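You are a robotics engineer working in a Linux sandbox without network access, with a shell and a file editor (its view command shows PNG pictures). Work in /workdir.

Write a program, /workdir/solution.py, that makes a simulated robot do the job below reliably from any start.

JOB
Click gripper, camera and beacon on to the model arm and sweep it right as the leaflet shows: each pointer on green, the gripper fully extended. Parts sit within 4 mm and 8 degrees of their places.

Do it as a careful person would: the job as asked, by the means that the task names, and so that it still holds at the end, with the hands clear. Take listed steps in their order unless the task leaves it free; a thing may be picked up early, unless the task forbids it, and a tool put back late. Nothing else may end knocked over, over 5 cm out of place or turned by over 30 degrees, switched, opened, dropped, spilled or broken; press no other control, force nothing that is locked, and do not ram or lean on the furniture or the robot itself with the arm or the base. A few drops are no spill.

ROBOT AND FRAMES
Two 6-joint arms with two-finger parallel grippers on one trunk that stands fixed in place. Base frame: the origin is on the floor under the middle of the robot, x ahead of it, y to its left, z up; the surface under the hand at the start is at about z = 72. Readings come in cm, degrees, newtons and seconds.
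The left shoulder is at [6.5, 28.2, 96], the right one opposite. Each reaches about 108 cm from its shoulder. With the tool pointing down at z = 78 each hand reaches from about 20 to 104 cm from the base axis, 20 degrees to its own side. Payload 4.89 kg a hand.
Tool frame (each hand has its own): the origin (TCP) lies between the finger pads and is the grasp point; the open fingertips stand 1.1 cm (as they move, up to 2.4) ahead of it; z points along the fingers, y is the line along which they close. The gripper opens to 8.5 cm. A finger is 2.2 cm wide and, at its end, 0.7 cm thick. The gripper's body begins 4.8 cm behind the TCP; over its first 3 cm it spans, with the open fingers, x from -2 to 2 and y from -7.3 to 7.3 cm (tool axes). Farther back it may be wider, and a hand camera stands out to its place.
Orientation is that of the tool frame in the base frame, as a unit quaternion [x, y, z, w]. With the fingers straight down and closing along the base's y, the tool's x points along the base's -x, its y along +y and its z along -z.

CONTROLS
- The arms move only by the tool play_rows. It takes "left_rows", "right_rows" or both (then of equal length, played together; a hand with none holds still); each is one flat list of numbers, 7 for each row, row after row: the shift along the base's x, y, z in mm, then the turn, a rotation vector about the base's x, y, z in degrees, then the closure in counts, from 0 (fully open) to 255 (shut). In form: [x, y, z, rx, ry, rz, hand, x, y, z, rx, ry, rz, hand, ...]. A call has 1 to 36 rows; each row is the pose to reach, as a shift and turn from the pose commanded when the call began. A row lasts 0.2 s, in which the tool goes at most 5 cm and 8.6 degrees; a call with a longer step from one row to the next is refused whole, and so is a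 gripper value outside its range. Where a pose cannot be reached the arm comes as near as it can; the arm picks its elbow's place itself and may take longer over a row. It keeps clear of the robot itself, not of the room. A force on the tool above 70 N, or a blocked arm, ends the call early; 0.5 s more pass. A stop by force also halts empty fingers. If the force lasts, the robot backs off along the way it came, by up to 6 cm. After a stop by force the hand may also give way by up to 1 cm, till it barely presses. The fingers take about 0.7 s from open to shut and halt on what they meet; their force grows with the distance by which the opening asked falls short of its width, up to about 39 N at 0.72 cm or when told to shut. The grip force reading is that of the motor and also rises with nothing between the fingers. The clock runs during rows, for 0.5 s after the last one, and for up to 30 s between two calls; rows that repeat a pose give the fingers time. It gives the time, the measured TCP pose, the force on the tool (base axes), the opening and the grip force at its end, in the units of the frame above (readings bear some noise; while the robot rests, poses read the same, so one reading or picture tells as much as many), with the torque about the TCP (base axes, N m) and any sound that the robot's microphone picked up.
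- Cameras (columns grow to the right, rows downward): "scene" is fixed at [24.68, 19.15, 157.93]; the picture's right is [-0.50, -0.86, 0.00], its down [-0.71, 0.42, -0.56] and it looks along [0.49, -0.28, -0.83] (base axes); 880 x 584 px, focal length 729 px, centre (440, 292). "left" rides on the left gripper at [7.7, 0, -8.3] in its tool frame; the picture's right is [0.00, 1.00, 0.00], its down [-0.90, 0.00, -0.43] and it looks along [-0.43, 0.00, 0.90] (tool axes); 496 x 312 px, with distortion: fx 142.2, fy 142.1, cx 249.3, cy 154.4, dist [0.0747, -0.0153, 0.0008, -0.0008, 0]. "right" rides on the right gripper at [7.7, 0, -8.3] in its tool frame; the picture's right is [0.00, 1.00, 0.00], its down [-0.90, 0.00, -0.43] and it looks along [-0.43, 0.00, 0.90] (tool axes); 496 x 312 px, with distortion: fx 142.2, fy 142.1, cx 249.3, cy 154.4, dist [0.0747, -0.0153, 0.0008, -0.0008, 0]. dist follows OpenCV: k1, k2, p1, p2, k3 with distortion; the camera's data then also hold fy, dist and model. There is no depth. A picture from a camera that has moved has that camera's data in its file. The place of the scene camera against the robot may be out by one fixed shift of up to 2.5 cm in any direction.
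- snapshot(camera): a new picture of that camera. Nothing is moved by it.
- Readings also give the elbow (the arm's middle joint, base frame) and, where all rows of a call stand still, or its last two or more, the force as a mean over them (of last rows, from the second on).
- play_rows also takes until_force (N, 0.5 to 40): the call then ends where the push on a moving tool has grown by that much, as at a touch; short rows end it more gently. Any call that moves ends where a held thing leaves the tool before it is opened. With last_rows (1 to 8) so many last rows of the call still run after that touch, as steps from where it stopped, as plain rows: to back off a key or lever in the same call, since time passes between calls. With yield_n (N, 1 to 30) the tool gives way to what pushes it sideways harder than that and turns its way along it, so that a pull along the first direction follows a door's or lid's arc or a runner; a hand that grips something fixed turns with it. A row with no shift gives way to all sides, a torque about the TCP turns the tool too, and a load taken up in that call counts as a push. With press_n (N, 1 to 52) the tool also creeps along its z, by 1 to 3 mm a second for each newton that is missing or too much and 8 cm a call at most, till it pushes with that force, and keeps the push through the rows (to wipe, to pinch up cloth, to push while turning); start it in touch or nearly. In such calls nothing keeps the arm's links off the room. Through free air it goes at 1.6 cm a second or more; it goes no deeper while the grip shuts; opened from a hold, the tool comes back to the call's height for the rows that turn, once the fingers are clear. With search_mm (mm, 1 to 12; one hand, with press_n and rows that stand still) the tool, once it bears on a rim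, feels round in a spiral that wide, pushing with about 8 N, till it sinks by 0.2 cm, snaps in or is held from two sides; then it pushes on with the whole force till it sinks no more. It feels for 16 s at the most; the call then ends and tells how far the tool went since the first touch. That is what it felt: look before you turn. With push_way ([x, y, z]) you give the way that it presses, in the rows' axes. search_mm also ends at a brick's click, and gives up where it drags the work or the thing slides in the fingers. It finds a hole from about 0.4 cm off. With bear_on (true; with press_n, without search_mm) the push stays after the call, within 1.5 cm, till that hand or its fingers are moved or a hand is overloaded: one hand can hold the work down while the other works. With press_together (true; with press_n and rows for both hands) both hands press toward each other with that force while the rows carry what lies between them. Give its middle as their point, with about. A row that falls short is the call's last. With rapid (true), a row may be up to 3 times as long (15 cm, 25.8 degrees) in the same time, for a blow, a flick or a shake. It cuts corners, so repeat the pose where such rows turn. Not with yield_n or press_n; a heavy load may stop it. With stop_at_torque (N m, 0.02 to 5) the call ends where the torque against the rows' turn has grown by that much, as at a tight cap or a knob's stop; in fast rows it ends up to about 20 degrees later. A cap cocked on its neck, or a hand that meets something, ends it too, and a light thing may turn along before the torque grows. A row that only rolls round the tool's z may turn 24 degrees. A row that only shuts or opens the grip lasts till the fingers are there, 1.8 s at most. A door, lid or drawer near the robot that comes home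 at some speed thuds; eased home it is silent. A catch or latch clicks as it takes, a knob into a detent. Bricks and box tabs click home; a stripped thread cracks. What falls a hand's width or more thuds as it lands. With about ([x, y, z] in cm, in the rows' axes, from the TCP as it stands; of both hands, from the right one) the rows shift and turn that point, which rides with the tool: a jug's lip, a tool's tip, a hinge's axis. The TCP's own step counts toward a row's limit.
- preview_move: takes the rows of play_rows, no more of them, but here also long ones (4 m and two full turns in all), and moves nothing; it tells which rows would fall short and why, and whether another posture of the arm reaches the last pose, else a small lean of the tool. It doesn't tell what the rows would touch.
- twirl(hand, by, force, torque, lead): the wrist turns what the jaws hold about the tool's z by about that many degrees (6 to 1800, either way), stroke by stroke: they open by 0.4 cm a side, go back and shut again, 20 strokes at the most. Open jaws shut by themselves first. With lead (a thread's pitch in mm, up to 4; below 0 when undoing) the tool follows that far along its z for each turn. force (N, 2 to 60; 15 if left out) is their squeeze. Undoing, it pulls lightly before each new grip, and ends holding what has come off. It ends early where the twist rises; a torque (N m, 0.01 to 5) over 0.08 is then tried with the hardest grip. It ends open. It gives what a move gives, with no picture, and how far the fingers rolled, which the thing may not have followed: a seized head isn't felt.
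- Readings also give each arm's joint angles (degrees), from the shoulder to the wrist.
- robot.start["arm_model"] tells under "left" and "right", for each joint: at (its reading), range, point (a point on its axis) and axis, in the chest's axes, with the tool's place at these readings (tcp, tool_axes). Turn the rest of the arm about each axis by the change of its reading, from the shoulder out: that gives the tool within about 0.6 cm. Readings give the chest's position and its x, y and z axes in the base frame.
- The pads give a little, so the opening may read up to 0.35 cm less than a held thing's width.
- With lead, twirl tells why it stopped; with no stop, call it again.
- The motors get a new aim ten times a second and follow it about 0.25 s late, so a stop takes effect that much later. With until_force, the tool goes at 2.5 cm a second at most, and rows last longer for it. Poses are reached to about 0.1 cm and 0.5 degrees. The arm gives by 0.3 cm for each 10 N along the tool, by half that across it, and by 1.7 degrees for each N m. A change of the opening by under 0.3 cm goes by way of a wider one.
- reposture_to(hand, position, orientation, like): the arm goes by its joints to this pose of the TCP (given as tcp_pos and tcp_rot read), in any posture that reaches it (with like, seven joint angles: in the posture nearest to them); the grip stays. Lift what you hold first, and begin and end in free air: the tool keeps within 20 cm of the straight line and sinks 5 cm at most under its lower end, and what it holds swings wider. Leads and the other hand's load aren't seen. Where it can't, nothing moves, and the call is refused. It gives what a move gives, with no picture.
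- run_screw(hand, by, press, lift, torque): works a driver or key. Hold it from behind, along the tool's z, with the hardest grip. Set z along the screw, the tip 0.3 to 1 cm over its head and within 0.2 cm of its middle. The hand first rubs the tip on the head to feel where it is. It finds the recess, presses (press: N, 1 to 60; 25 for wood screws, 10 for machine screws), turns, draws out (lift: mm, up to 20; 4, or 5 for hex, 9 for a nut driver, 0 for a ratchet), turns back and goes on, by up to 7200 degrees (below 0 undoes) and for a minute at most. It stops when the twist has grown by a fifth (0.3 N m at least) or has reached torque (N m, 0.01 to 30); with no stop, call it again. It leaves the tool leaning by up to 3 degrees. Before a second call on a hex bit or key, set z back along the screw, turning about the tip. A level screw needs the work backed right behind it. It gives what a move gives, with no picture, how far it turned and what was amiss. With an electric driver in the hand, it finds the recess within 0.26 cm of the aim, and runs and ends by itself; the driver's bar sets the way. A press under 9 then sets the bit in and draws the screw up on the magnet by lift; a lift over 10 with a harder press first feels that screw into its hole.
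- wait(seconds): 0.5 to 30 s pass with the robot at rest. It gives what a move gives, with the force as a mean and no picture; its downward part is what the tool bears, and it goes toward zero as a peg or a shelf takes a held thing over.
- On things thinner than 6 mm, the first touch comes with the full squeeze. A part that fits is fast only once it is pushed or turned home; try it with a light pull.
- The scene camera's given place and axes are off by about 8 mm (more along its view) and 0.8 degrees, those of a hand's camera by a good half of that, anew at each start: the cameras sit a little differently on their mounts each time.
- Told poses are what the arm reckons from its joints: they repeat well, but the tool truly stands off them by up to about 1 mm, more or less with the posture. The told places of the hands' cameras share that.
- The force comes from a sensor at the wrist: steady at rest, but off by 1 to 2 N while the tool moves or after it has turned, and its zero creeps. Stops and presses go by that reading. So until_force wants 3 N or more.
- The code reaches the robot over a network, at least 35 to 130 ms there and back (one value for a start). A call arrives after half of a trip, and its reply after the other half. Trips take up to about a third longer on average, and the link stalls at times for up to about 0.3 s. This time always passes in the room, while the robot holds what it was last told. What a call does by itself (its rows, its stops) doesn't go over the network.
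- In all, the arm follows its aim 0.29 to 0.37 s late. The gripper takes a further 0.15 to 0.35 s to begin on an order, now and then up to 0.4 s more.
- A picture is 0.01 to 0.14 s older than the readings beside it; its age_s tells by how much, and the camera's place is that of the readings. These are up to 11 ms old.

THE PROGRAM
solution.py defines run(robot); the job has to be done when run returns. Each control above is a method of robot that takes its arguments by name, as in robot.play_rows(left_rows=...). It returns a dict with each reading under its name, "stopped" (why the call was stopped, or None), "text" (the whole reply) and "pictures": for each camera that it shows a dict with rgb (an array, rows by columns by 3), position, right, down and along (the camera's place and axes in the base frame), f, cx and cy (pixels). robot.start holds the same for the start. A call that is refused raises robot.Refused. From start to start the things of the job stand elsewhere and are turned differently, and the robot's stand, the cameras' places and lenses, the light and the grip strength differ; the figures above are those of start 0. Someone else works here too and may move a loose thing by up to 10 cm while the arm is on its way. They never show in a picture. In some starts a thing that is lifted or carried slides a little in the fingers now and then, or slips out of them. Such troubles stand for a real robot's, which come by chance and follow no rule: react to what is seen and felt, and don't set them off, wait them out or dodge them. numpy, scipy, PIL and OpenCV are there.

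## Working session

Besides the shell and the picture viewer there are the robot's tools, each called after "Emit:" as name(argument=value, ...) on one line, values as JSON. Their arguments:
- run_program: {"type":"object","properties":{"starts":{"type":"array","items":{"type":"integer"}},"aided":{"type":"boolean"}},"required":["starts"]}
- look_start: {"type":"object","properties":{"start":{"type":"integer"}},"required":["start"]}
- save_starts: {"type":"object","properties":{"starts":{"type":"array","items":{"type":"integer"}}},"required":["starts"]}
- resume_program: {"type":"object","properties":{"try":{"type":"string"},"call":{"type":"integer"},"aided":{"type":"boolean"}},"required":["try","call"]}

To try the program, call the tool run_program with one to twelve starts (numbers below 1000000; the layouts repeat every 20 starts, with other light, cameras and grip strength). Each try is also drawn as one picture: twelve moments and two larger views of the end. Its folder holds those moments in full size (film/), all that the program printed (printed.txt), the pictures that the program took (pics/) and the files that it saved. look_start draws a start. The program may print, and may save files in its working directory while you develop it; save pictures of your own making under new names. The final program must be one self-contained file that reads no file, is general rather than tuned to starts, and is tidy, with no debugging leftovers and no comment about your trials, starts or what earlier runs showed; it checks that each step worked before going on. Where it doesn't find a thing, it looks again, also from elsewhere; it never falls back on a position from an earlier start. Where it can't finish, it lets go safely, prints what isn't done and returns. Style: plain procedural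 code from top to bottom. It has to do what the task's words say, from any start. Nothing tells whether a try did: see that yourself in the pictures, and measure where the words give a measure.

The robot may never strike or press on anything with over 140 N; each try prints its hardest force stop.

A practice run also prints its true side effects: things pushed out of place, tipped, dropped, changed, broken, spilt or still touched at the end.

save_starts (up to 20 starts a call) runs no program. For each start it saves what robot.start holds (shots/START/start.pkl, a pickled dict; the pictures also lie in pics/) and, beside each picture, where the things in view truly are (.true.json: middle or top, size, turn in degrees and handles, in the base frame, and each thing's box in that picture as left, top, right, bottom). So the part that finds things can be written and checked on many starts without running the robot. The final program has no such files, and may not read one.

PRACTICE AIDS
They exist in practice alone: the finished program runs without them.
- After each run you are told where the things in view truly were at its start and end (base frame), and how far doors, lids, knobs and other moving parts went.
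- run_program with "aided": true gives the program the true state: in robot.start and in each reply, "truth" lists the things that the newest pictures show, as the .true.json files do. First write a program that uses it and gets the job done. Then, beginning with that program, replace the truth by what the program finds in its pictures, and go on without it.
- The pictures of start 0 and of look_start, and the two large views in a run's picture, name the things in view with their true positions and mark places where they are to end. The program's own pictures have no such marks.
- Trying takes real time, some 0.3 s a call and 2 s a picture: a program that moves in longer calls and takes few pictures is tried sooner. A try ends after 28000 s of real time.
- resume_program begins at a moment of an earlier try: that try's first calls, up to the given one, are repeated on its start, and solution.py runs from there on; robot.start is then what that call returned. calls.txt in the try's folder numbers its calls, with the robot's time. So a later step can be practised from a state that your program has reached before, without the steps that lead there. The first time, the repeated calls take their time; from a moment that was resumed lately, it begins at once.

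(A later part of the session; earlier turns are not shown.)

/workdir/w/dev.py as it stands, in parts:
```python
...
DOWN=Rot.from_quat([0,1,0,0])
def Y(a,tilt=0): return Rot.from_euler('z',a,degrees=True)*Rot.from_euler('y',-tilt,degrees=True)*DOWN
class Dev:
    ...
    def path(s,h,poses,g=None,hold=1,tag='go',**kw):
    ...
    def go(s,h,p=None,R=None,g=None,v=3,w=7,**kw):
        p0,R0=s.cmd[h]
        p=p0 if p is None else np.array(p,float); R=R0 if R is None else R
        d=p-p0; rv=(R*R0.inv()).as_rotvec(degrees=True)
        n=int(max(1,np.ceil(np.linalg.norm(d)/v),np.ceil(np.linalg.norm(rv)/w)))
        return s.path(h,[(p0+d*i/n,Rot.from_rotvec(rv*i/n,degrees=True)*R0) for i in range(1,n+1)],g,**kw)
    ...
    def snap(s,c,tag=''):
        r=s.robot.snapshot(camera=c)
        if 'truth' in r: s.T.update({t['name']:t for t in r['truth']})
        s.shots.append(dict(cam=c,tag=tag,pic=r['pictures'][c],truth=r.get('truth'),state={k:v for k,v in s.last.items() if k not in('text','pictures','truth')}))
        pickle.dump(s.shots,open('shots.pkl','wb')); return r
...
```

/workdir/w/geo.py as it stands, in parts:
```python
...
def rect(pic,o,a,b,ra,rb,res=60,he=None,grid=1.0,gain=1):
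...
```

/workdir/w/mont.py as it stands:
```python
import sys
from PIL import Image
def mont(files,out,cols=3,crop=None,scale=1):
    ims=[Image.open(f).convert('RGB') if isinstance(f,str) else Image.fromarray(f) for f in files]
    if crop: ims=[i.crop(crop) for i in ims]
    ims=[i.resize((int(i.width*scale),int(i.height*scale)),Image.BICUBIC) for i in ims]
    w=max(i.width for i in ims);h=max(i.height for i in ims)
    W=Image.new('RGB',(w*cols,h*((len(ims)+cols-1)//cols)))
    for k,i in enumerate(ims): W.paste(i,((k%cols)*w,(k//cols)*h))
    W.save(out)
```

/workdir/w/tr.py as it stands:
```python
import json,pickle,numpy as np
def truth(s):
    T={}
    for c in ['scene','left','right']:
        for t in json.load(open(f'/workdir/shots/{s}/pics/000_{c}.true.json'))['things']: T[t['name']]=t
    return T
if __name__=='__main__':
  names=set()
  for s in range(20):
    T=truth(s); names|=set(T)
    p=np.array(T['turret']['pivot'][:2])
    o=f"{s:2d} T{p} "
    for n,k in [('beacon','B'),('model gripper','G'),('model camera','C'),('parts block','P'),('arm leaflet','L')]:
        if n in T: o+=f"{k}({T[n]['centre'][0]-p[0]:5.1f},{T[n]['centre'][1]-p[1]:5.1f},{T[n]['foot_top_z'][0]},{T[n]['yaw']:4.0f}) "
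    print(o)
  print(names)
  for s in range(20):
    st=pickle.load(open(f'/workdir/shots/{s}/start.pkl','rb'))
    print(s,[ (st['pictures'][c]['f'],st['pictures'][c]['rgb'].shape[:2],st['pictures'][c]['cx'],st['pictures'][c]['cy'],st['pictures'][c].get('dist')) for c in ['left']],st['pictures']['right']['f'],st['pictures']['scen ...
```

Emit:
resume_program(try="006_start1", call=9, aided=true)

```text
start 1: the program ran to its end; ended at 160 s after 80 calls; force stops 0; side effects: ra gripper is still touched; picture: runs/009_start1/film.png
truly, at the start (base frame, cm): beacon middle [76.1, 21.6, 73.9], turned 85.0 degrees; model gripper middle [63.3, 12.9, 74.2], turned 27.0 degrees; model camera middle [71.2, 26.0, 73.9], turned -16.0 degrees; turret middle [67.5, 1.3, 81.0], turned to -45.0 degrees (shut -45.0, open 0.0); upper arm middle [72.8, 6.6, 82.5], turned to -90.0 degrees (shut -90.0, open 45.0); slide middle [80.2, 14.0, 86.9], slid to -0.0 (shut 0.0, open 3.0); forearm middle [79.0, 12.8, 82.5], turned to -0.0 degrees (shut 0.0, open 110.0); wrist middle [80.8, 14.6, 84.7], turned to 90.0 degrees (shut -30.0, open 90.0); parts block middle [63.5, 27.3, 72.6], turned -90.0 degrees
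truly, at the end (base frame, cm): beacon middle [76.1, 21.6, 73.9], turned 85.0 degrees; model gripper middle [79.9, 14.6, 90.8], turned -45.0 degrees; model camera middle [71.2, 26.0, 73.9], turned -16.0 degrees; slide middle [79.8, 14.6, 88.2], slid to 1.29 (shut 0.0, open 3.0); wrist middle [80.3, 15.1, 84.7], turned to 88.8 degrees (shut -30.0, open 90.0); forearm middle [78.6, 13.3, 82.5], turned to 0.1 degrees (shut 0.0, open 110.0); upper arm middle [72.6, 6.8, 82.5], turned to -90.0 degrees (shut -90.0, open 45.0); arm leaflet middle [96.2, 21.8, 85.3], turned -104.0 degrees; turret middle [67.5, 1.3, 81.0], turned to -42.9 degrees (shut -45.0, open 0.0); parts block middle [63.5, 27.3, 72.6], turned -90.0 degrees
truly, parts that move: turret turns from -45 (shut) to 0 (open) degrees: -45 at the start, -45 to -42.2 on the way, -42.9 at the end; upper arm turns from -90 (shut) to 45 (open) degrees: -90 at the start, -90 to -89.9 on the way, -90 at the end; slide slides from 0 (shut) to 30 (open) mm: -0 at the start, -0 to 24.5 on the way, 12.9 at the end; forearm turns from 0 (shut) to 110 (open) degrees: -0 at the start, -0 to 1 on the way, 0.1 at the end; wrist turns from -30 (shut) to 90 (open) degrees: 90 at the start, 86.1 to 90 on the way, 88.8 at the end
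ine, as far along as t []
   touch [-43.1, 86.1] [80.2, 15.0, 90.3] 88.1 2 None [-1.0, -0.6, 0.3] [79.87, 15.39, 90.93] 114.4 stopped in row 6 (left hand): the force on the tool changed by as much as was asked; the commanded pose now lies on the row's line, as far along as th []
yield 0.15 0 [-42.7, 86.7] [80.0, 14.8, 89.5] 87.2 2 snap [-1.8, -2.9, 7.8] [79.62, 15.17, 90.09] 118.3  []
   touch [-42.8, 87.6] [79.9, 14.7, 89.6] 87.3 2 snap [-2.6, -1.5, -4.3] [79.61, 15.06, 90.16] 123.6 stopped in row 8 (left hand): the force on the tool changed by as much as was asked; the commanded pose now lies on the row's line, as far along as th []
yield -0.15 0 [-42.8, 87.6] [79.9, 14.7, 89.6] 87.3 2 snap [-2.6, -1.5, -4.3] [79.61, 15.06, 90.16] 123.6 stopped in row 8 (left hand): the force on the tool changed by as much as was asked; the commanded pose now lies on the row's line, as far along as th []
   touch [-42.4, 87.9] [79.8, 14.8, 89.5] 87.3 2 snap [0.5, -0.2, 0.4] [79.46, 15.13, 90.15] 129.9 stopped in row 12 (left hand): the force on the tool changed by as much as was asked; the commanded pose now lies on the row's line, as far along as t []
yield 0 0.15 [-42.4, 87.9] [79.8, 14.8, 89.5] 87.3 2 snap [0.5, -0.2, 0.4] [79.46, 15.13, 90.15] 129.9 stopped in row 12 (left hand): the force on the tool changed by as much as was asked; the commanded pose now lies on the row's line, as far along as t []
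   touch [-43.0, 88.4] [79.9, 14.6, 89.5] 87.3 2 None [0.1, 0.3, -0.4] [79.57, 14.97, 90.1] 136.4 stopped in row 12 (left hand): the force on the tool changed by as much as was asked; the commanded pose now lies on the row's line, as far along as t []
yield 0 -0.15 [-43.2, 88.5] [79.9, 14.6, 89.5] 87.3 1 None [-1.4, 0.4, 8.6] [79.6, 14.94, 90.1] 140.2  []
   touch [-42.6, 87.8] [79.9, 14.7, 89.5] 87.2 2 None [-0.8, -1.1, -0.1] [79.51, 15.06, 90.09] 145.8 stopped in row 9 (left hand): the force on the tool changed by as much as was asked; the commanded pose now lies on the row's line, as far along as th []
yield 0.25 0.1 [-42.7, 87.7] [79.9, 14.7, 89.5] 87.2 2 None [0.6, 0.5, 10.5] [79.53, 15.09, 90.08] 149.6  []
   touch [-43.1, 88.6] [79.9, 14.6, 89.5] 87.3 1 None [-1.0, 2.1, -0.2] [79.57, 14.94, 90.12] 155.3 stopped in row 10 (left hand): the force on the tool changed by as much as was asked; the commanded pose now lies on the row's line, as far along as t []
yield -0.1 -0.25 [-43.1, 88.8] [79.9, 14.6, 89.5] 87.3 1 None [-1.4, 0.4, 9.1] [79.56, 14.92, 90.11] 159.2  []
```

```bash
cd /workdir; cut -c1-330 runs/009_start1/printed.txt | head -22
```

```text
push 0.15 0 [-45.0, 89.1] [80.3, 14.1, 89.9] 87.7 0 snap [-1.4, -0.6, -4.4] [79.91, 14.43, 90.57] 23.0 stopped in row 11 (left hand): the force on the tool changed by as much as was asked; the commanded pose now lies on the row's line, as far along as t []
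push -0.15 0 [-45.0, 90.0] [80.2, 14.0, 89.5] 87.3 0 None [-4.6, -0.4, 8.3] [79.86, 14.42, 90.16] 29.9  []
push 0 0.15 [-44.6, 89.9] [80.1, 14.1, 89.5] 87.3 0 None [-3.9, -3.5, 7.9] [79.79, 14.51, 90.12] 36.7  []
push 0 -0.15 [-45.0, 89.8] [80.2, 14.0, 89.5] 87.3 0 None [-5.2, -0.5, 8.2] [79.89, 14.43, 90.13] 43.6  []
push 0.25 0.1 [-44.9, 88.9] [80.5, 14.4, 90.4] 88.2 1 None [-0.2, 0.1, 1.6] [80.16, 14.81, 91.02] 49.6 stopped in row 11 (left hand): the force on the tool changed by as much as was asked; the commanded pose now lies on the row's line, as far along as t []
push -0.1 -0.25 [-45.0, 88.9] [80.3, 13.9, 90.2] 88.0 0 None [-1.0, 0.8, 0.6] [79.93, 14.32, 90.82] 55.5 stopped in row 11 (left hand): the force on the tool changed by as much as was asked; the commanded pose now lies on the row's line, as far along as t []
   touch [-45.0, 88.9] [80.5, 14.1, 90.2] 88.0 1 None [-0.2, 0.6, 1.0] [80.12, 14.47, 90.81] 60.5 stopped in row 7 (left hand): the force on the tool changed by as much as was asked; the commanded pose now lies on the row's line, as far along as th []
search 0.15 0 [-44.9, 89.0] [80.3, 14.1, 89.5] 87.3 1 snap [-0.5, 0.2, 1.3] [79.96, 14.52, 90.11] 64.6 stopped in row 5 (left hand): it sank and bears again, or is held from two sides; the commanded pose is now the measured one [('the left tool went since the first touch', [-0.16, 0.02, -0.66])]
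   touch [-44.8, 89.4] [80.2, 14.1, 90.1] 87.9 0 snap [0.0, 1.2, -3.4] [79.85, 14.46, 90.75] 70.0 stopped in row 8 (left hand): the force on the tool changed by as much as was asked; the commanded pose now lies on the row's line, as far along as th []
search -0.15 0 [-44.8, 89.4] [80.2, 14.1, 90.1] 87.9 0 snap [0.0, 1.2, -3.4] [79.85, 14.46, 90.75] 70.0 stopped in row 8 (left hand): the force on the tool changed by as much as was asked; the commanded pose now lies on the row's line, as far along as th []
   touch [-45.0, 89.4] [80.1, 14.0, 90.9] 88.7 0 None [-0.6, 0.7, 0.1] [79.79, 14.43, 91.5] 74.3 stopped in row 3 (left hand): the force on the tool changed by as much as was asked; the commanded pose now lies on the row's line, as far along as th []
search 0 0.15 [-44.9, 90.0] [80.2, 14.1, 89.5] 87.3 0 snap [-0.1, 0.7, 1.0] [79.87, 14.44, 90.14] 77.7 stopped in row 5 (left hand): it sank and bears again, or is held from two sides; the commanded pose is now the measured one [('the left tool went since the first touch', [0.05, 0.01, -0.11])]
   touch [-45.0, 90.0] [80.2, 14.0, 89.5] 87.3 0 snap [-0.3, 1.7, -2.1] [79.87, 14.4, 90.13] 83.9 stopped in row 12 (left hand): the force on the tool changed by as much as was asked; the commanded pose now lies on the row's line, as far along as t []
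search 0 -0.15 [-45.0, 90.0] [80.2, 14.0, 89.5] 87.3 0 snap [-0.3, 1.7, -2.1] [79.87, 14.4, 90.13] 83.9 stopped in row 12 (left hand): the force on the tool changed by as much as was asked; the commanded pose now lies on the row's line, as far along as t []
   touch [-45.0, 89.4] [80.3, 14.1, 89.5] 87.3 1 None [-3.1, -2.0, 3.9] [79.93, 14.47, 90.12] 90.1  []
search 0.25 0.1 [-42.2, 86.4] [79.9, 15.0, 89.5] 87.2 3 None [-5.4, -6.4, 8.8] [79.53, 15.33, 90.05] 103.6  [('the left tool went since the first touch', [-0.41, 0.86, -0.07])]
   touch [-43.2, 87.1] [80.1, 14.7, 89.5] 87.3 2 pop [-1.8, -2.2, -0.3] [79.71, 15.02, 90.09] 109.5 stopped in row 11 (left hand): the force on the tool changed by as much as was asked; the commanded pose now lies on the row's line, as far along as t []
search -0.1 -0.25 [-43.2, 87.1] [80.1, 14.7, 89.5] 87.3 2 pop [-1.8, -2.2, -0.3] [79.71, 15.02, 90.09] 109.5 stopped in row 11 (left hand): the force on the tool changed by as much as was asked; the commanded pose now lies on the row's line, as far along as t []
   touch [-43.1, 86.1] [80.2, 15.0, 90.3] 88.1 2 None [-1.0, -0.6, 0.3] [79.87, 15.39, 90.93] 114.4 stopped in row 6 (left hand): the force on the tool changed by as much as was asked; the commanded pose now lies on the row's line, as far along as th []
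yield 0.15 0 [-42.7, 86.7] [80.0, 14.8, 89.5] 87.2 2 snap [-1.8, -2.9, 7.8] [79.62, 15.17, 90.09] 118.3  []
   touch [-42.8, 87.6] [79.9, 14.7, 89.6] 87.3 2 snap [-2.6, -1.5, -4.3] [79.61, 15.06, 90.16] 123.6 stopped in row 8 (left hand): the force on the tool changed by as much as was asked; the commanded pose now lies on the row's line, as far along as th []
yield -0.15 0 [-42.8, 87.6] [79.9, 14.7, 89.6] 87.3 2 snap [-2.6, -1.5, -4.3] [79.61, 15.06, 90.16] 123.6 stopped in row 8 (left hand): the force on the tool changed by as much as was asked; the commanded pose now lies on the row's line, as far along as th []
```

```bash
cd /workdir/w; python3 - <<'E'
import pickle,numpy as np
from mont import mont
ims=[]
for r in ['003_start9','004_start9','005_start9']:
    sh=pickle.load(open(f'../runs/{r}/shots.pkl','rb'))
    for i,s in enumerate(sh):
        p=s['pic']; print(r,i,s['cam'],s['tag'],np.round(p['position'],1),np.round(p['along'],2),s['state'][s['cam']+'_opening'] if s['cam']!='scene' else '')
        if s['cam']!='scene': ims.append(p['rgb'])
print(len(ims),p.keys())
mont(ims[:20],'a.png',cols=4)
E
python3 tr.py | head -20
```

```text
003_start9 0 left model gripper [59.8  5.8 77.8] [ 0.58 -0.8  -0.16] 8.53
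003_start9 1 left side [80.4  5.2 87.9] [ 0.7 -0.7  0.1] 8.53
003_start9 2 left side [73.7 -1.4 85.4] [ 0.7  -0.7   0.09] 8.53
003_start9 3 left side [67.  -8.2 84.4] [ 0.7  -0.7   0.09] 8.53
003_start9 4 left top [83.3  3.  92. ] [ 0.55 -0.55 -0.63] 8.53
003_start9 5 left model gripper open [64.7  9.1 83.6] [-0.11 -0.42 -0.9 ] 5.25
003_start9 6 left model gripper shut [64.7  9.1 83.6] [-0.11 -0.42 -0.9 ] 2.21
003_start9 7 left model gripper held [ 64.7   9.1 100.3] [-0.11 -0.42 -0.9 ] 2.21
003_start9 8 right model gripper under [ 55.   -4.1 101.3] [-0.    0.96  0.26] 8.53
003_start9 9 right model gripper under [ 52.6  -1.2 104. ] [ 0.48  0.84 -0.25] 8.53
003_start9 10 left model camera open [68.2 11.2 84.1] [ 0.38 -0.2  -0.9 ] 5.21
003_start9 11 left model camera shut [68.2 11.2 84.1] [ 0.38 -0.2  -0.9 ] 1.99
003_start9 12 left model camera held [ 68.2  11.2 100.3] [ 0.38 -0.2  -0.9 ] 1.99
003_start9 13 right model camera under [ 54.9  -4.1 101.4] [-0.    0.96  0.26] 8.53
003_start9 14 right model camera under [ 52.6  -1.1 104.1] [ 0.48  0.84 -0.25] 8.53
003_start9 15 left beacon open [76.4  8.8 84.2] [ 0.43 -0.   -0.9 ] 5.21
003_start9 16 left beacon shut [76.4  8.8 84.2] [ 0.43 -0.   -0.9 ] 2.25
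003_start9 17 left beacon held [ 76.4   8.8 100.4] [ 0.43 -0.   -0.9 ] 2.25
003_start9 18 right beacon under [ 54.9  -4.1 101.2] [0.   0.96 0.27] 8.53
003_start9 19 right beacon under [ 52.5  -1.1 104. ] [ 0.49  0.84 -0.25] 8.53
004_start9 0 left leaf [92.1 28.1 96.4] [ 0.94  0.1  -0.33] 8.53
004_start9 1 left leaf [88.5 -4.5 92. ] [ 0.94  0.1  -0.33] 8.53
004_start9 2 right hand side [ 54.9 -21.3 106.1] [0.   0.91 0.42] 8.53
004_start9 3 right hand front 0 [ 54.9 -21.3 106.1] [0.   0.91 0.42] 8.53
004_start9 4 right hand front 100 [ 54.9 -21.3 106.1] [0.   0.91 0.42] 8.53
004_start9 5 left own 100 [ 51.8  -2.5 111.4] [ 0.    0.43 -0.9 ] 5.25
004_start9 6 right hand front 170 [ 54.9 -21.3 106.1] [0.   0.91 0.42] 8.53
004_start9 7 left own 170 [ 51.8  -2.5 111.4] [ 0.    0.43 -0.9 ] 2.83
004_start9 8 right hand front 255 [ 54.9 -21.3 106.1] [0.   0.91 0.42] 8.53
004_start9 9 left own 255 [ 51.8  -2.5 111.4] [ 0.    0.43 -0.9 ] 0.0
004_start9 10 right hand side shut [ 54.9 -21.3 106.1] [0.   0.91 0.42] 8.53
004_start9 11 left own 0 [ 44.1   5.2 111.4] [ 0.43 -0.   -0.9 ] 8.48
004_start9 12 left model gripper held [ 61.5   9.3 107.4] [-0.11 -0.42 -0.9 ] 0.0
004_start9 13 right model gripper a [55.  -1.7 98.7] [ 0.43  0.89 -0.16] 8.53
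004_start9 14 right model gripper b [55.  -1.7 98.8] [ 0.43  0.89 -0.16] 8.53
004_start9 15 right model gripper under [ 53.7  -5.7 100.2] [ 0.43  0.89 -0.16] 8.53
004_start9 16 left model camera held [ 65.   11.4 107.4] [ 0.38 -0.2  -0.9 ] 0.0
004_start9 17 right model camera a [55.  -1.6 98.8] [ 0.43  0.89 -0.16] 8.53
004_start9 18 right model camera b [55.  -1.7 98.8] [ 0.43  0.89 -0.16] 8.53
004_start9 19 right model camera under [ 53.8  -5.7 100.2] [ 0.43  0.89 -0.16] 8.53
004_start9 20 left beacon held [ 73.2   9.  107.4] [ 0.43 -0.   -0.9 ] 0.0
004_start9 21 right beacon a [54.9 -1.7 98.7] [ 0.43  0.89 -0.16] 8.53
004_start9 22 right beacon b [55.  -1.7 98.7] [ 0.43  0.89 -0.16] 8.53
004_start9 23 right beacon under [ 53.7  -5.7 100.2] [ 0.43  0.89 -0.16] 8.53
005_start9 0 left leaf [91.9 30.5 90.5] [ 0.98 -0.17  0.01] 8.53
005_start9 1 left leaf [93.6 16.8 91.1] [ 0.98 -0.17  0.01] 8.53
005_start9 2 left leaf [91.7  0.3 83.9] [ 0.98 -0.18  0.  ] 8.53
005_start9 3 left model gripper held [ 64.7   9.2 104.3] [-0.11 -0.42 -0.9 ] 2.21
005_start9 4 right model gripper a [54.9 -1.6 98.8] [ 0.43  0.89 -0.16] 8.53
005_start9 5 right model gripper b [54.9 -1.6 98.6] [ 0.43  0.89 -0.16] 8.53
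005_start9 6 right model gripper under [ 53.8  -5.7 100.1] [ 0.43  0.89 -0.16] 8.53
005_start9 7 left model camera held [ 68.3  11.2 104.4] [ 0.38 -0.2  -0.9 ] 1.99
005_start9 8 right model camera a [55.  -1.7 98.7] [ 0.43  0.89 -0.16] 8.53
005_start9 9 right model camera b [55.  -1.6 98.8] [ 0.43  0.89 -0.16] 8.53
005_start9 10 right model camera under [ 53.7  -5.7 100.2] [ 0.43  0.89 -0.16] 8.53
005_start9 11 left beacon held [ 76.4   8.8 104.4] [ 0.43 -0.   -0.91] 2.12
005_start9 12 right beacon a [54.9 -1.6 98.8] [ 0.43  0.89 -0.16] 8.53
005_start9 13 right beacon b [54.9 -1.7 98.8] [ 0.43  0.89 -0.16] 8.53
005_start9 14 right beacon under [ 53.7  -5.7 100.1] [ 0.43  0.89 -0.16] 8.53
59 dict_keys(['position', 'right', 'down', 'along', 'f', 'cx', 'cy', 'fy', 'dist', 'model', 'age_s', 'rgb'])
 0 T[ 72.5 -13.7] B(-10.8, 28.0,72.0, -30) G(-10.0, 16.8,72.0, -49) C(  5.1, 18.9,72.0, 107) P(  2.1, 16.6,72.0, -75) L( 24.4, 23.5,72.0, -75) 
 1 T[67.5  1.3] B(  8.6, 20.3,72.0,  85) G( -4.2, 11.6,72.0,  27) C(  3.7, 24.7,72.0, -16) P( -4.0, 26.0,72.0, -90) 
 2 T[77.5 -3.7] B( -1.4, 21.4,72.0,-165) G(  5.9, 14.1,72.0,  97) C(-12.7, 14.3,72.0,  53) P(-14.8, 20.8,72.0, -87) 
 3 T[ 72.5 -13.7] B(  4.8, 28.9,72.0,-132) G( -9.6, 13.4,72.0,   5) C(  1.8, 23.9,72.0,-150) P( -4.0, 26.0,72.0, -90) L( 24.1, 24.4,72.0, -73) 
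 4 T[ 72.5 -13.7] B( -2.2, 33.3,72.2,-115) G( -3.8, 13.0,72.0,  49) C(  2.5, 21.1,72.0, -88) P( -3.5, 30.6,72.0,-115) 
 5 T[77.5 -3.7] B(-11.2, 30.0,72.0,  91) G(-16.4, -0.3,72.0,  44) C( -2.3, 11.6,72.0, -95) P( -4.0, 26.0,72.0, -90) 
 6 T[77.5 -3.7] B( 14.3, 25.3,72.0,  26) G(-12.0, 11.5,72.0,-165) C( -5.0, 30.1,72.0, 145) P( -9.0, 30.5,72.0,-103) 
 7 T[ 67.5 -18.7] B( 11.1, 31.0,72.0, 128) G(  3.8, 10.1,72.0,-149) C(  0.3, 27.2,72.0,  66) P( -4.0, 26.0,72.0, -90) 
 8 T[72.5 -8.7] B( -5.9, 38.9,72.0, 115) G(-12.4,  5.2,72.0,-148) C( -9.2, 27.4,72.0,  44) P( -4.0, 26.0,72.0, -90) L( 25.0, 24.3,72.0,-102) 
 9 T[ 72.5 -13.7] B( 11.6, 22.5,72.0,  59) G( -9.7, 15.4,72.0, -14) C(  2.6, 21.4,72.0, 153) P( -4.0, 26.0,72.0, -90) L( 30.7, 25.3,72.0, -84) 
10 T[77.5 -3.7] B( -8.5, 34.7,72.0,  -3) G( -2.1, 11.4,72.0,-113) C(  3.2, 18.7,72.0, 124) P( -4.0, 26.0,72.0, -90) L( 30.1, 26.7,72.0, -80) 
11 T[ 72.5 -18.7] B(  3.7, 38.4,72.0,-144) G(-16.5,  2.7,72.0,  -1) C( -5.1, 17.2,72.0, 104) P( -2.9, 23.6,72.0, -82) 
12 T[72.5  1.3] B(-12.2, 29.9,72.0, 144) G(-16.0, 17.9,72.0,-156) C(-11.2, 22.8,72.0,-157) P( -4.0, 26.0,72.0, -90) 
13 T[77.5  1.3] B(  5.6, 27.9,72.0, -36) G(-16.9,  0.9,72.0,  97) C(  1.0, 18.6,72.0, -79) P( -4.0, 26.0,72.0, -90) 
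14 T[72.5 -3.7] B(-19.0, 25.6,72.0,  48) G(-12.6, 13.3,72.0,-139) C(  0.5, 16.9,72.0, -20) P(  0.1, 23.0,72.0,-121) 
15 T[ 67.5 -13.7] B(  4.5, 27.7,72.0, -20) G(-19.6, -2.4,72.0, 157) C( -8.9, 16.2,72.0,  13) P( -4.0, 26.0,72.0, -90) L( 23.9, 26.7,72.0, -75) 
16 T[77.5 -3.7] B( -1.0, 27.4,72.0,-138) G(-14.3, 11.3,72.0,  41) C(-12.3, 28.6,72.0,-174) P(-15.4, 26.9,72.0, -58) 
17 T[ 72.5 -13.7] B( -1.8, 29.6,71.6, -42) G(  0.9, 12.5,72.0,-118) C(  2.1, 17.4,72.0,  99) P( -8.3, 21.8,72.0, -91) 
18 T[72.5 -3.7] B( -2.2, 32.3,72.0,  47) G(-11.2, 15.9,72.0,-154) C(  8.7, 18.5,72.0,   3) P(  4.8, 17.5,72.0,-109) L( 22.9, 21.1,72.0, -91) 
19 T[ 77.5 -23.7] B(  3.4, 38.0,72.0, 143) G(-18.2,  6.9,72.0,  69) C(  0.3, 18.9,72.0, 165) P( -4.0, 26.0,72.0, -90) 
```

View /workdir/w/a.png

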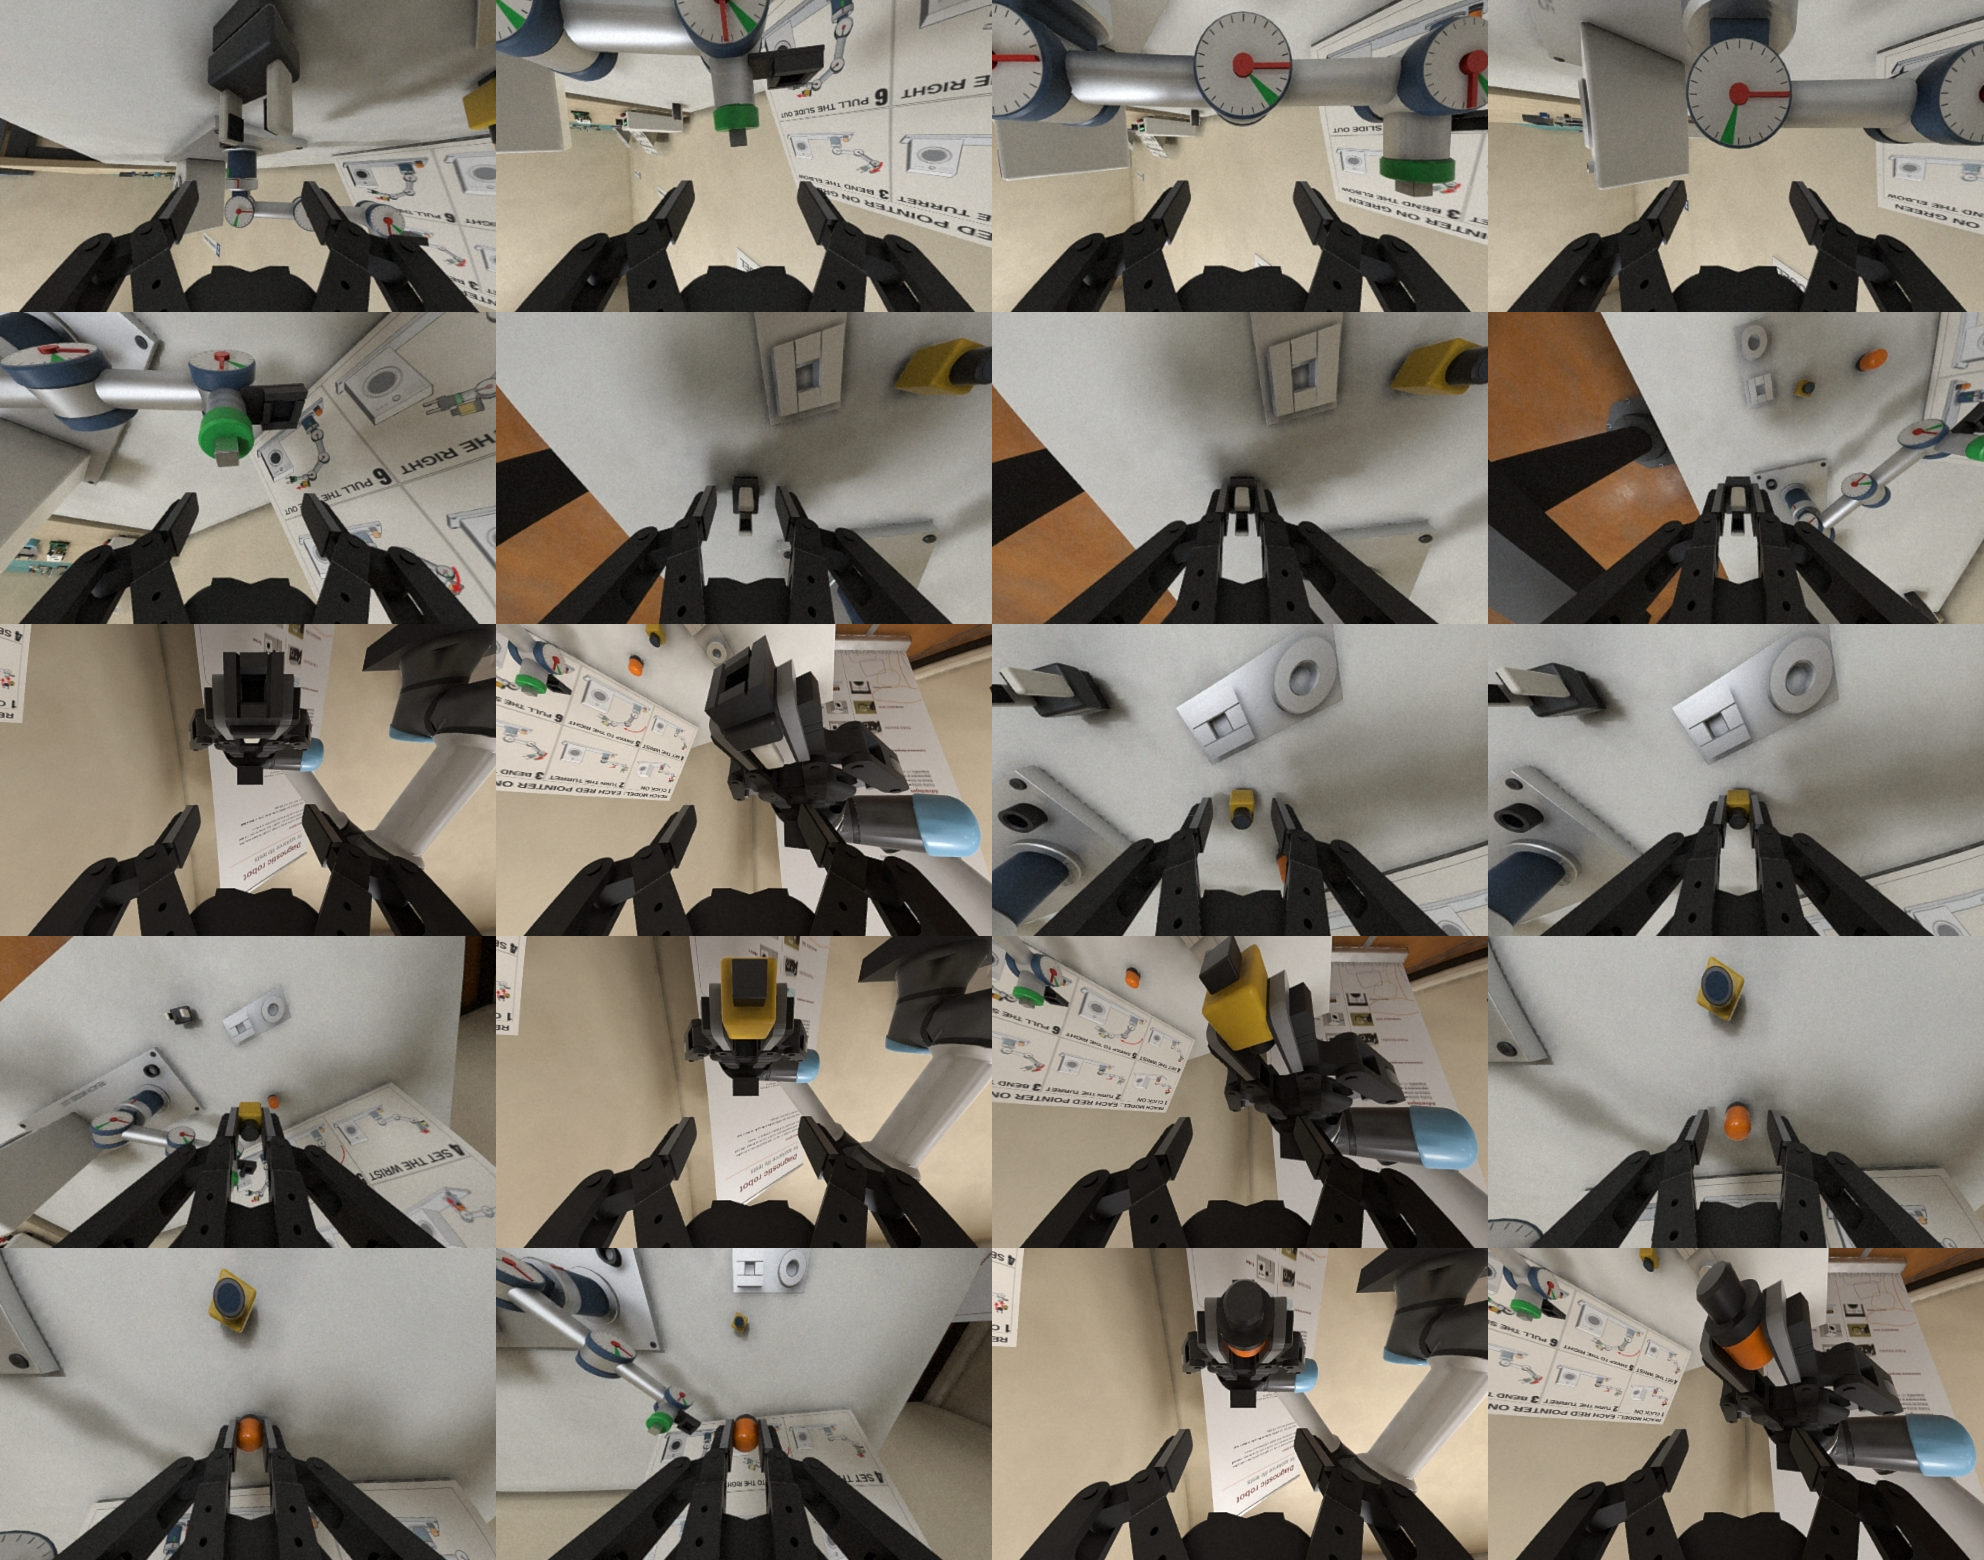

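```bash
cd /workdir; cat > solution.py <<'E'
import sys; sys.path.insert(0,'/workdir/w')
from dev import *
def run(robot):
    d=Dev(robot); d.show=lambda *a:None
    L='left'; R='right'
    d.go(L,[48,42,108],DOWN)
    P=np.array([72.5,-13.7,0])
    d.go(R,[58,-25,106],DOWN)
    for p,hd,t in [((-10,-20,104),0,0),((5,-20,102),0,0),((8,-20,102),45,10),((0,-30,100),90,0),((-10,-36,96),60,20),((-16,-20,92),0,30),((-16,-5,90),0,30),((-10,4,92),0,10),((-9,6,82),0,20),((-9,4,82),-40,20),((-8,3,82),40,20),((-12,0,84),0,45),((-10,4,96),0,10),((0,0,96),0,0),((5,5,96),45,0),((8,8,96),45,10),((-5,5,96),-45,10),((-5,5,104),0,0)]:
        d.go(R,P+p,Y(hd,t)); d.snap(R)
E
```

```text
(no output)
```

Emit:
run_program(starts=[9], aided=true)

```text
start 9: the program ran to its end; ended at 45 s after 38 calls; force stops 0; side effects: none; picture: runs/010_start9/film.png
truly, at the start (base frame, cm): beacon middle [84.1, 8.8, 73.9], turned 59.0 degrees; model gripper middle [62.8, 1.7, 74.2], turned -14.0 degrees; model camera middle [75.1, 7.7, 73.9], turned 153.0 degrees; turret middle [72.5, -13.7, 81.0], turned to -45.0 degrees (shut -45.0, open 0.0); parts block middle [68.5, 12.3, 72.6], turned -90.0 degrees; upper arm middle [77.8, -8.4, 82.5], turned to -90.0 degrees (shut -90.0, open 45.0); slide middle [85.2, -1.0, 86.9], slid to -0.0 (shut 0.0, open 3.0); wrist middle [85.8, -0.4, 84.7], turned to 90.0 degrees (shut -30.0, open 90.0); forearm middle [84.0, -2.2, 82.5], turned to -0.0 degrees (shut 0.0, open 110.0); arm leaflet middle [103.2, 11.6, 85.3], turned -84.0 degrees
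truly, at the end (base frame, cm): beacon middle [84.1, 8.8, 73.9], turned 59.0 degrees; model gripper middle [62.8, 1.7, 74.2], turned -14.0 degrees; model camera middle [75.1, 7.7, 73.9], turned 153.0 degrees; upper arm middle [77.8, -8.4, 82.5], turned to -90.0 degrees (shut -90.0, open 45.0); turret middle [72.5, -13.7, 81.0], turned to -45.0 degrees (shut -45.0, open 0.0); slide middle [85.2, -1.0, 86.9], slid to -0.0 (shut 0.0, open 3.0); wrist middle [85.8, -0.4, 84.7], turned to 90.0 degrees (shut -30.0, open 90.0); forearm middle [84.0, -2.2, 82.5], turned to -0.0 degrees (shut 0.0, open 110.0); parts block middle [68.5, 12.3, 72.6], turned -90.0 degrees
truly, parts that move: turret turns from -45 (shut) to 0 (open) degrees: -45 at the start, -45 to -45 on the way, -45 at the end; upper arm turns from -90 (shut) to 45 (open) degrees: -90 at the start, -90 to -90 on the way, -90 at the end; slide slides from 0 (shut) to 30 (open) mm: -0 at the start, -0 to -0 on the way, -0 at the end; wrist turns from -30 (shut) to 90 (open) degrees: 90 at the start, 90 to 90 on the way, 90 at the end; forearm turns from 0 (shut) to 110 (open) degrees: -0 at the start, -0 to -0 on the way, -0 at the end
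```

```bash
cd /workdir/w; python3 - <<'E'
import pickle,numpy as np
from mont import mont
sh=pickle.load(open(f'../runs/010_start9/shots.pkl','rb'))
mont([s['pic']['rgb'] for s in sh],'a.png',cols=4)
E
```

```text
(no output)
```

View /workdir/w/a.png

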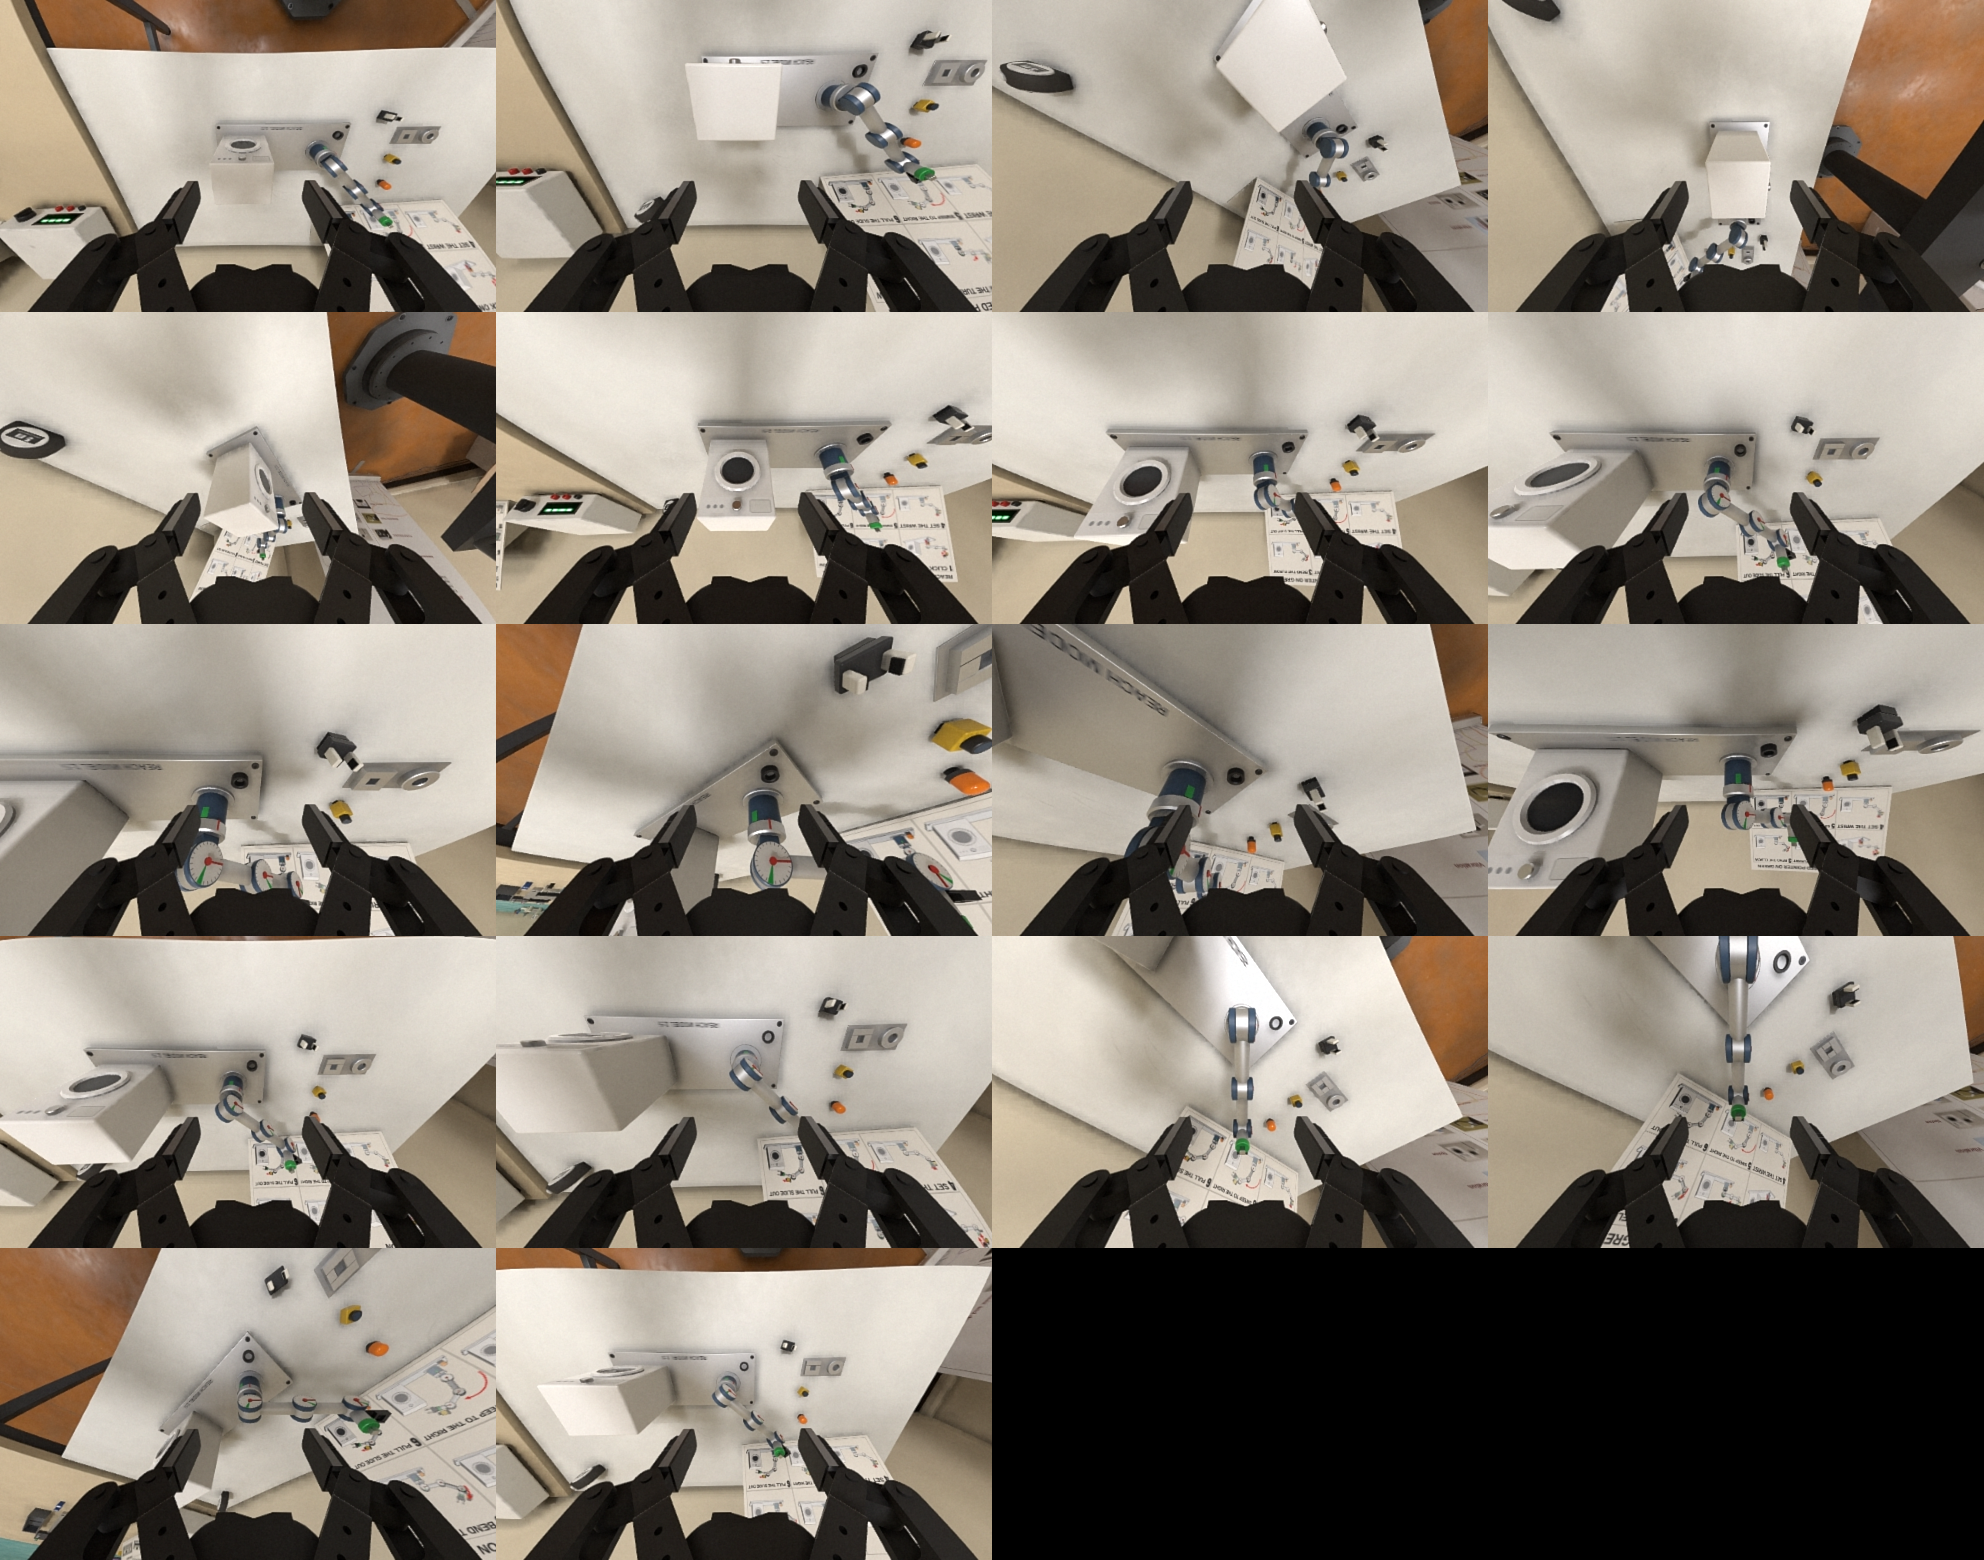

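```bash
mkdir -p /workdir/w/src; cd /workdir/w/src; cat > 10_frames.py <<'E'
# ---------------------------------------------------------------- frames and solids

X, Y, Z = np.eye(3)


def frame(shift=(0, 0, 0), turn=(0, 0, 0)):
    """A 4 x 4 frame from a shift and a rotation vector."""
    out = np.eye(4)
    out[:3, :3] = cv2.Rodrigues(np.radians(np.array(turn, float)))[0]
    out[:3, 3] = shift
    return out


def spin(axis, angle):
    return frame(turn=np.asarray(axis) * angle)


def carry(pose, points):
    return np.asarray(points) @ pose[:3, :3].T + pose[:3, 3]


def unit(vector):
    return vector / np.maximum(norm(vector, axis=-1, keepdims=True), 1e-9)


def difference(start, end):
    """The shift and the rotation vector that lead from one frame to another."""
    turn = Rotation.from_matrix(end[:3, :3] @ start[:3, :3].T)
    return end[:3, 3] - start[:3, 3], turn.as_rotvec(degrees=True)


def solid(colour, points):
    """A convex body, kept both as its corners and as its bounding planes."""
    points = np.array(points, float)
    planes = np.unique(ConvexHull(points).equations.round(6), axis=0)
    centre = points.mean(0)
    return SimpleNamespace(colour=colour, points=points, planes=planes, centre=centre,
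                           radius=norm(points - centre, axis=1).max())


def span(extent):
    return extent if isinstance(extent, tuple) else (-extent / 2, extent / 2)


def block(colour, x, y, z):
    """A box; each extent is a (from, to) pair or a width about zero."""
    return solid(colour, list(product(span(x), span(y), span(z))))


def ring(width, level, centre=(0, 0)):
    angle = np.arange(24) * np.pi / 12
    return np.c_[centre[0] + width * 0.503 * np.cos(angle),
                 centre[1] + width * 0.503 * np.sin(angle), np.full(24, level)]


def post(colour, width, z, centre=(0, 0)):
    """A cylinder along z."""
    return solid(colour, np.vstack([ring(width, level, centre) for level in span(z)]))


def disc(colour, width, x, centre=(0, 0)):
    """A cylinder along x."""
    return solid(colour, post(colour, width, x, centre).points[:, [2, 0, 1]])


def rod(colour, width, y):
    """A cylinder along y."""
    return solid(colour, post(colour, width, y).points[:, [1, 2, 0]])


def dome(colour, width, z):
    """A cylinder along z with a round top."""
    rings = [ring(width * np.cos(a), z[1] - width / 2 * (1 - np.sin(a))) for a in np.radians([0, 20, 40, 60, 80])]
    return solid(colour, np.vstack(rings + [ring(width, z[0])]))


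def placed(pieces):
    """The solids of (frame, solids) pairs, each moved to its frame."""
    out = []
    for pose, solids in pieces:
        back = inv(pose)
        out += [SimpleNamespace(colour=s.colour, points=carry(pose, s.points), planes=s.planes @ back,
                                centre=carry(pose, s.centre), radius=s.radius) for s in solids]
    return out


def first_hit(solids, rays):
    """For each ray from the origin the index of the first solid that it meets, or -1."""
    rays = unit(rays)
    depth, index = np.full(len(rays), np.inf), np.full(len(rays), -1)
    for k, body in enumerate(solids):
        near = np.flatnonzero(body.centre @ body.centre - (rays @ body.centre) ** 2 < body.radius ** 2)
        if len(near):
            slope = rays[near] @ body.planes[:, :3].T + 1e-12
            reach = -body.planes[:, 3] / slope
            enter = np.where(slope < 0, reach, -np.inf).max(1)
            hit = (enter > 0) & (enter < np.where(slope > 0, reach, np.inf).min(1)) & (enter < depth[near])
            depth[near[hit]], index[near[hit]] = enter[hit], k
    return index
E
cat > 00_head.py <<'E'
from itertools import product
from types import SimpleNamespace

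import cv2
import numpy as np
from numpy.linalg import inv, norm
from scipy.spatial import ConvexHull
from scipy.spatial.transform import Rotation

E
cd /workdir/w; python3 - <<'E'
import pickle,numpy as np,cv2
from geo import *
from mont import mont
sh=pickle.load(open(f'../runs/010_start9/shots.pkl','rb'))
p=sh[0]['pic']; print({k:v for k,v in p.items() if k!='rgb'}); print(sh[0]['state'])
o=[72.5,-13.7,73]
ims=[rect(sh[i]['pic'],o,[0,-1,0],[1,0,0],(-10,32),(-9,9),res=36,grid=2) for i in (13,1,6)]
ims.append(rect(sh[1]['pic'],[72.5,-13.7,90],[0,-1,0],[1,0,0],(-10,32),(-9,9),res=36,grid=2))
mont(ims,'a.png',cols=1)
E
```

```text
{'position': array([ 54.77, -33.64, 112.34]), 'right': array([-1.0e-04,  1.0e+00, -1.4e-03]), 'down': array([9.026e-01, 8.000e-04, 4.305e-01]), 'along': array([ 0.4305, -0.0012, -0.9026]), 'f': 142.2, 'cx': 249.3, 'cy': 154.4, 'fy': 142.1, 'dist': array([ 0.0747, -0.0153,  0.0008, -0.0008,  0.    ]), 'model': 'radial', 'age_s': 0.018}
{'stopped': None, 't': 5.5, 'left_tcp_pos': [47.98, 42.0, 107.99], 'left_tcp_rot': [0.0, 1.0, 0.0, 0.0], 'left_ft_force': [0.3, 0.4, 0.4], 'left_moment': [-0.06, 0.04, -0.01], 'left_opening': 8.53, 'left_finger_force': 0.0, 'left_joint angles': [-18.6, -12.3, 0.0, 110.1, 97.8, 90.0, -18.6], 'left_elbow': [-2.4, 38.41, 137.5], 'right_tcp_pos': [62.54, -33.67, 103.97], 'right_tcp_rot': [0.0, 1.0, 0.0, 0.0], 'right_ft_force': [-0.2, 0.5, 0.3], 'right_moment': [-0.09, -0.04, 0.02], 'right_opening': 8.53, 'right_finger_force': 0.2, 'right_joint angles': [-5.2, 10.2, 0.0, 94.0, 104.2, 90.0, -5.2], 'right_elbow': [13.61, -42.0, 137.8], "right joints allow a turn about the tool's z of": [180.0, -170.0], 'chest position': [0.0, 0.01, 96.0], 'chest axes': [[1.0, 0.0, 0.0], [0.0, 1.0, 0.0], [0.0, 0.0, 1.0]]}
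```

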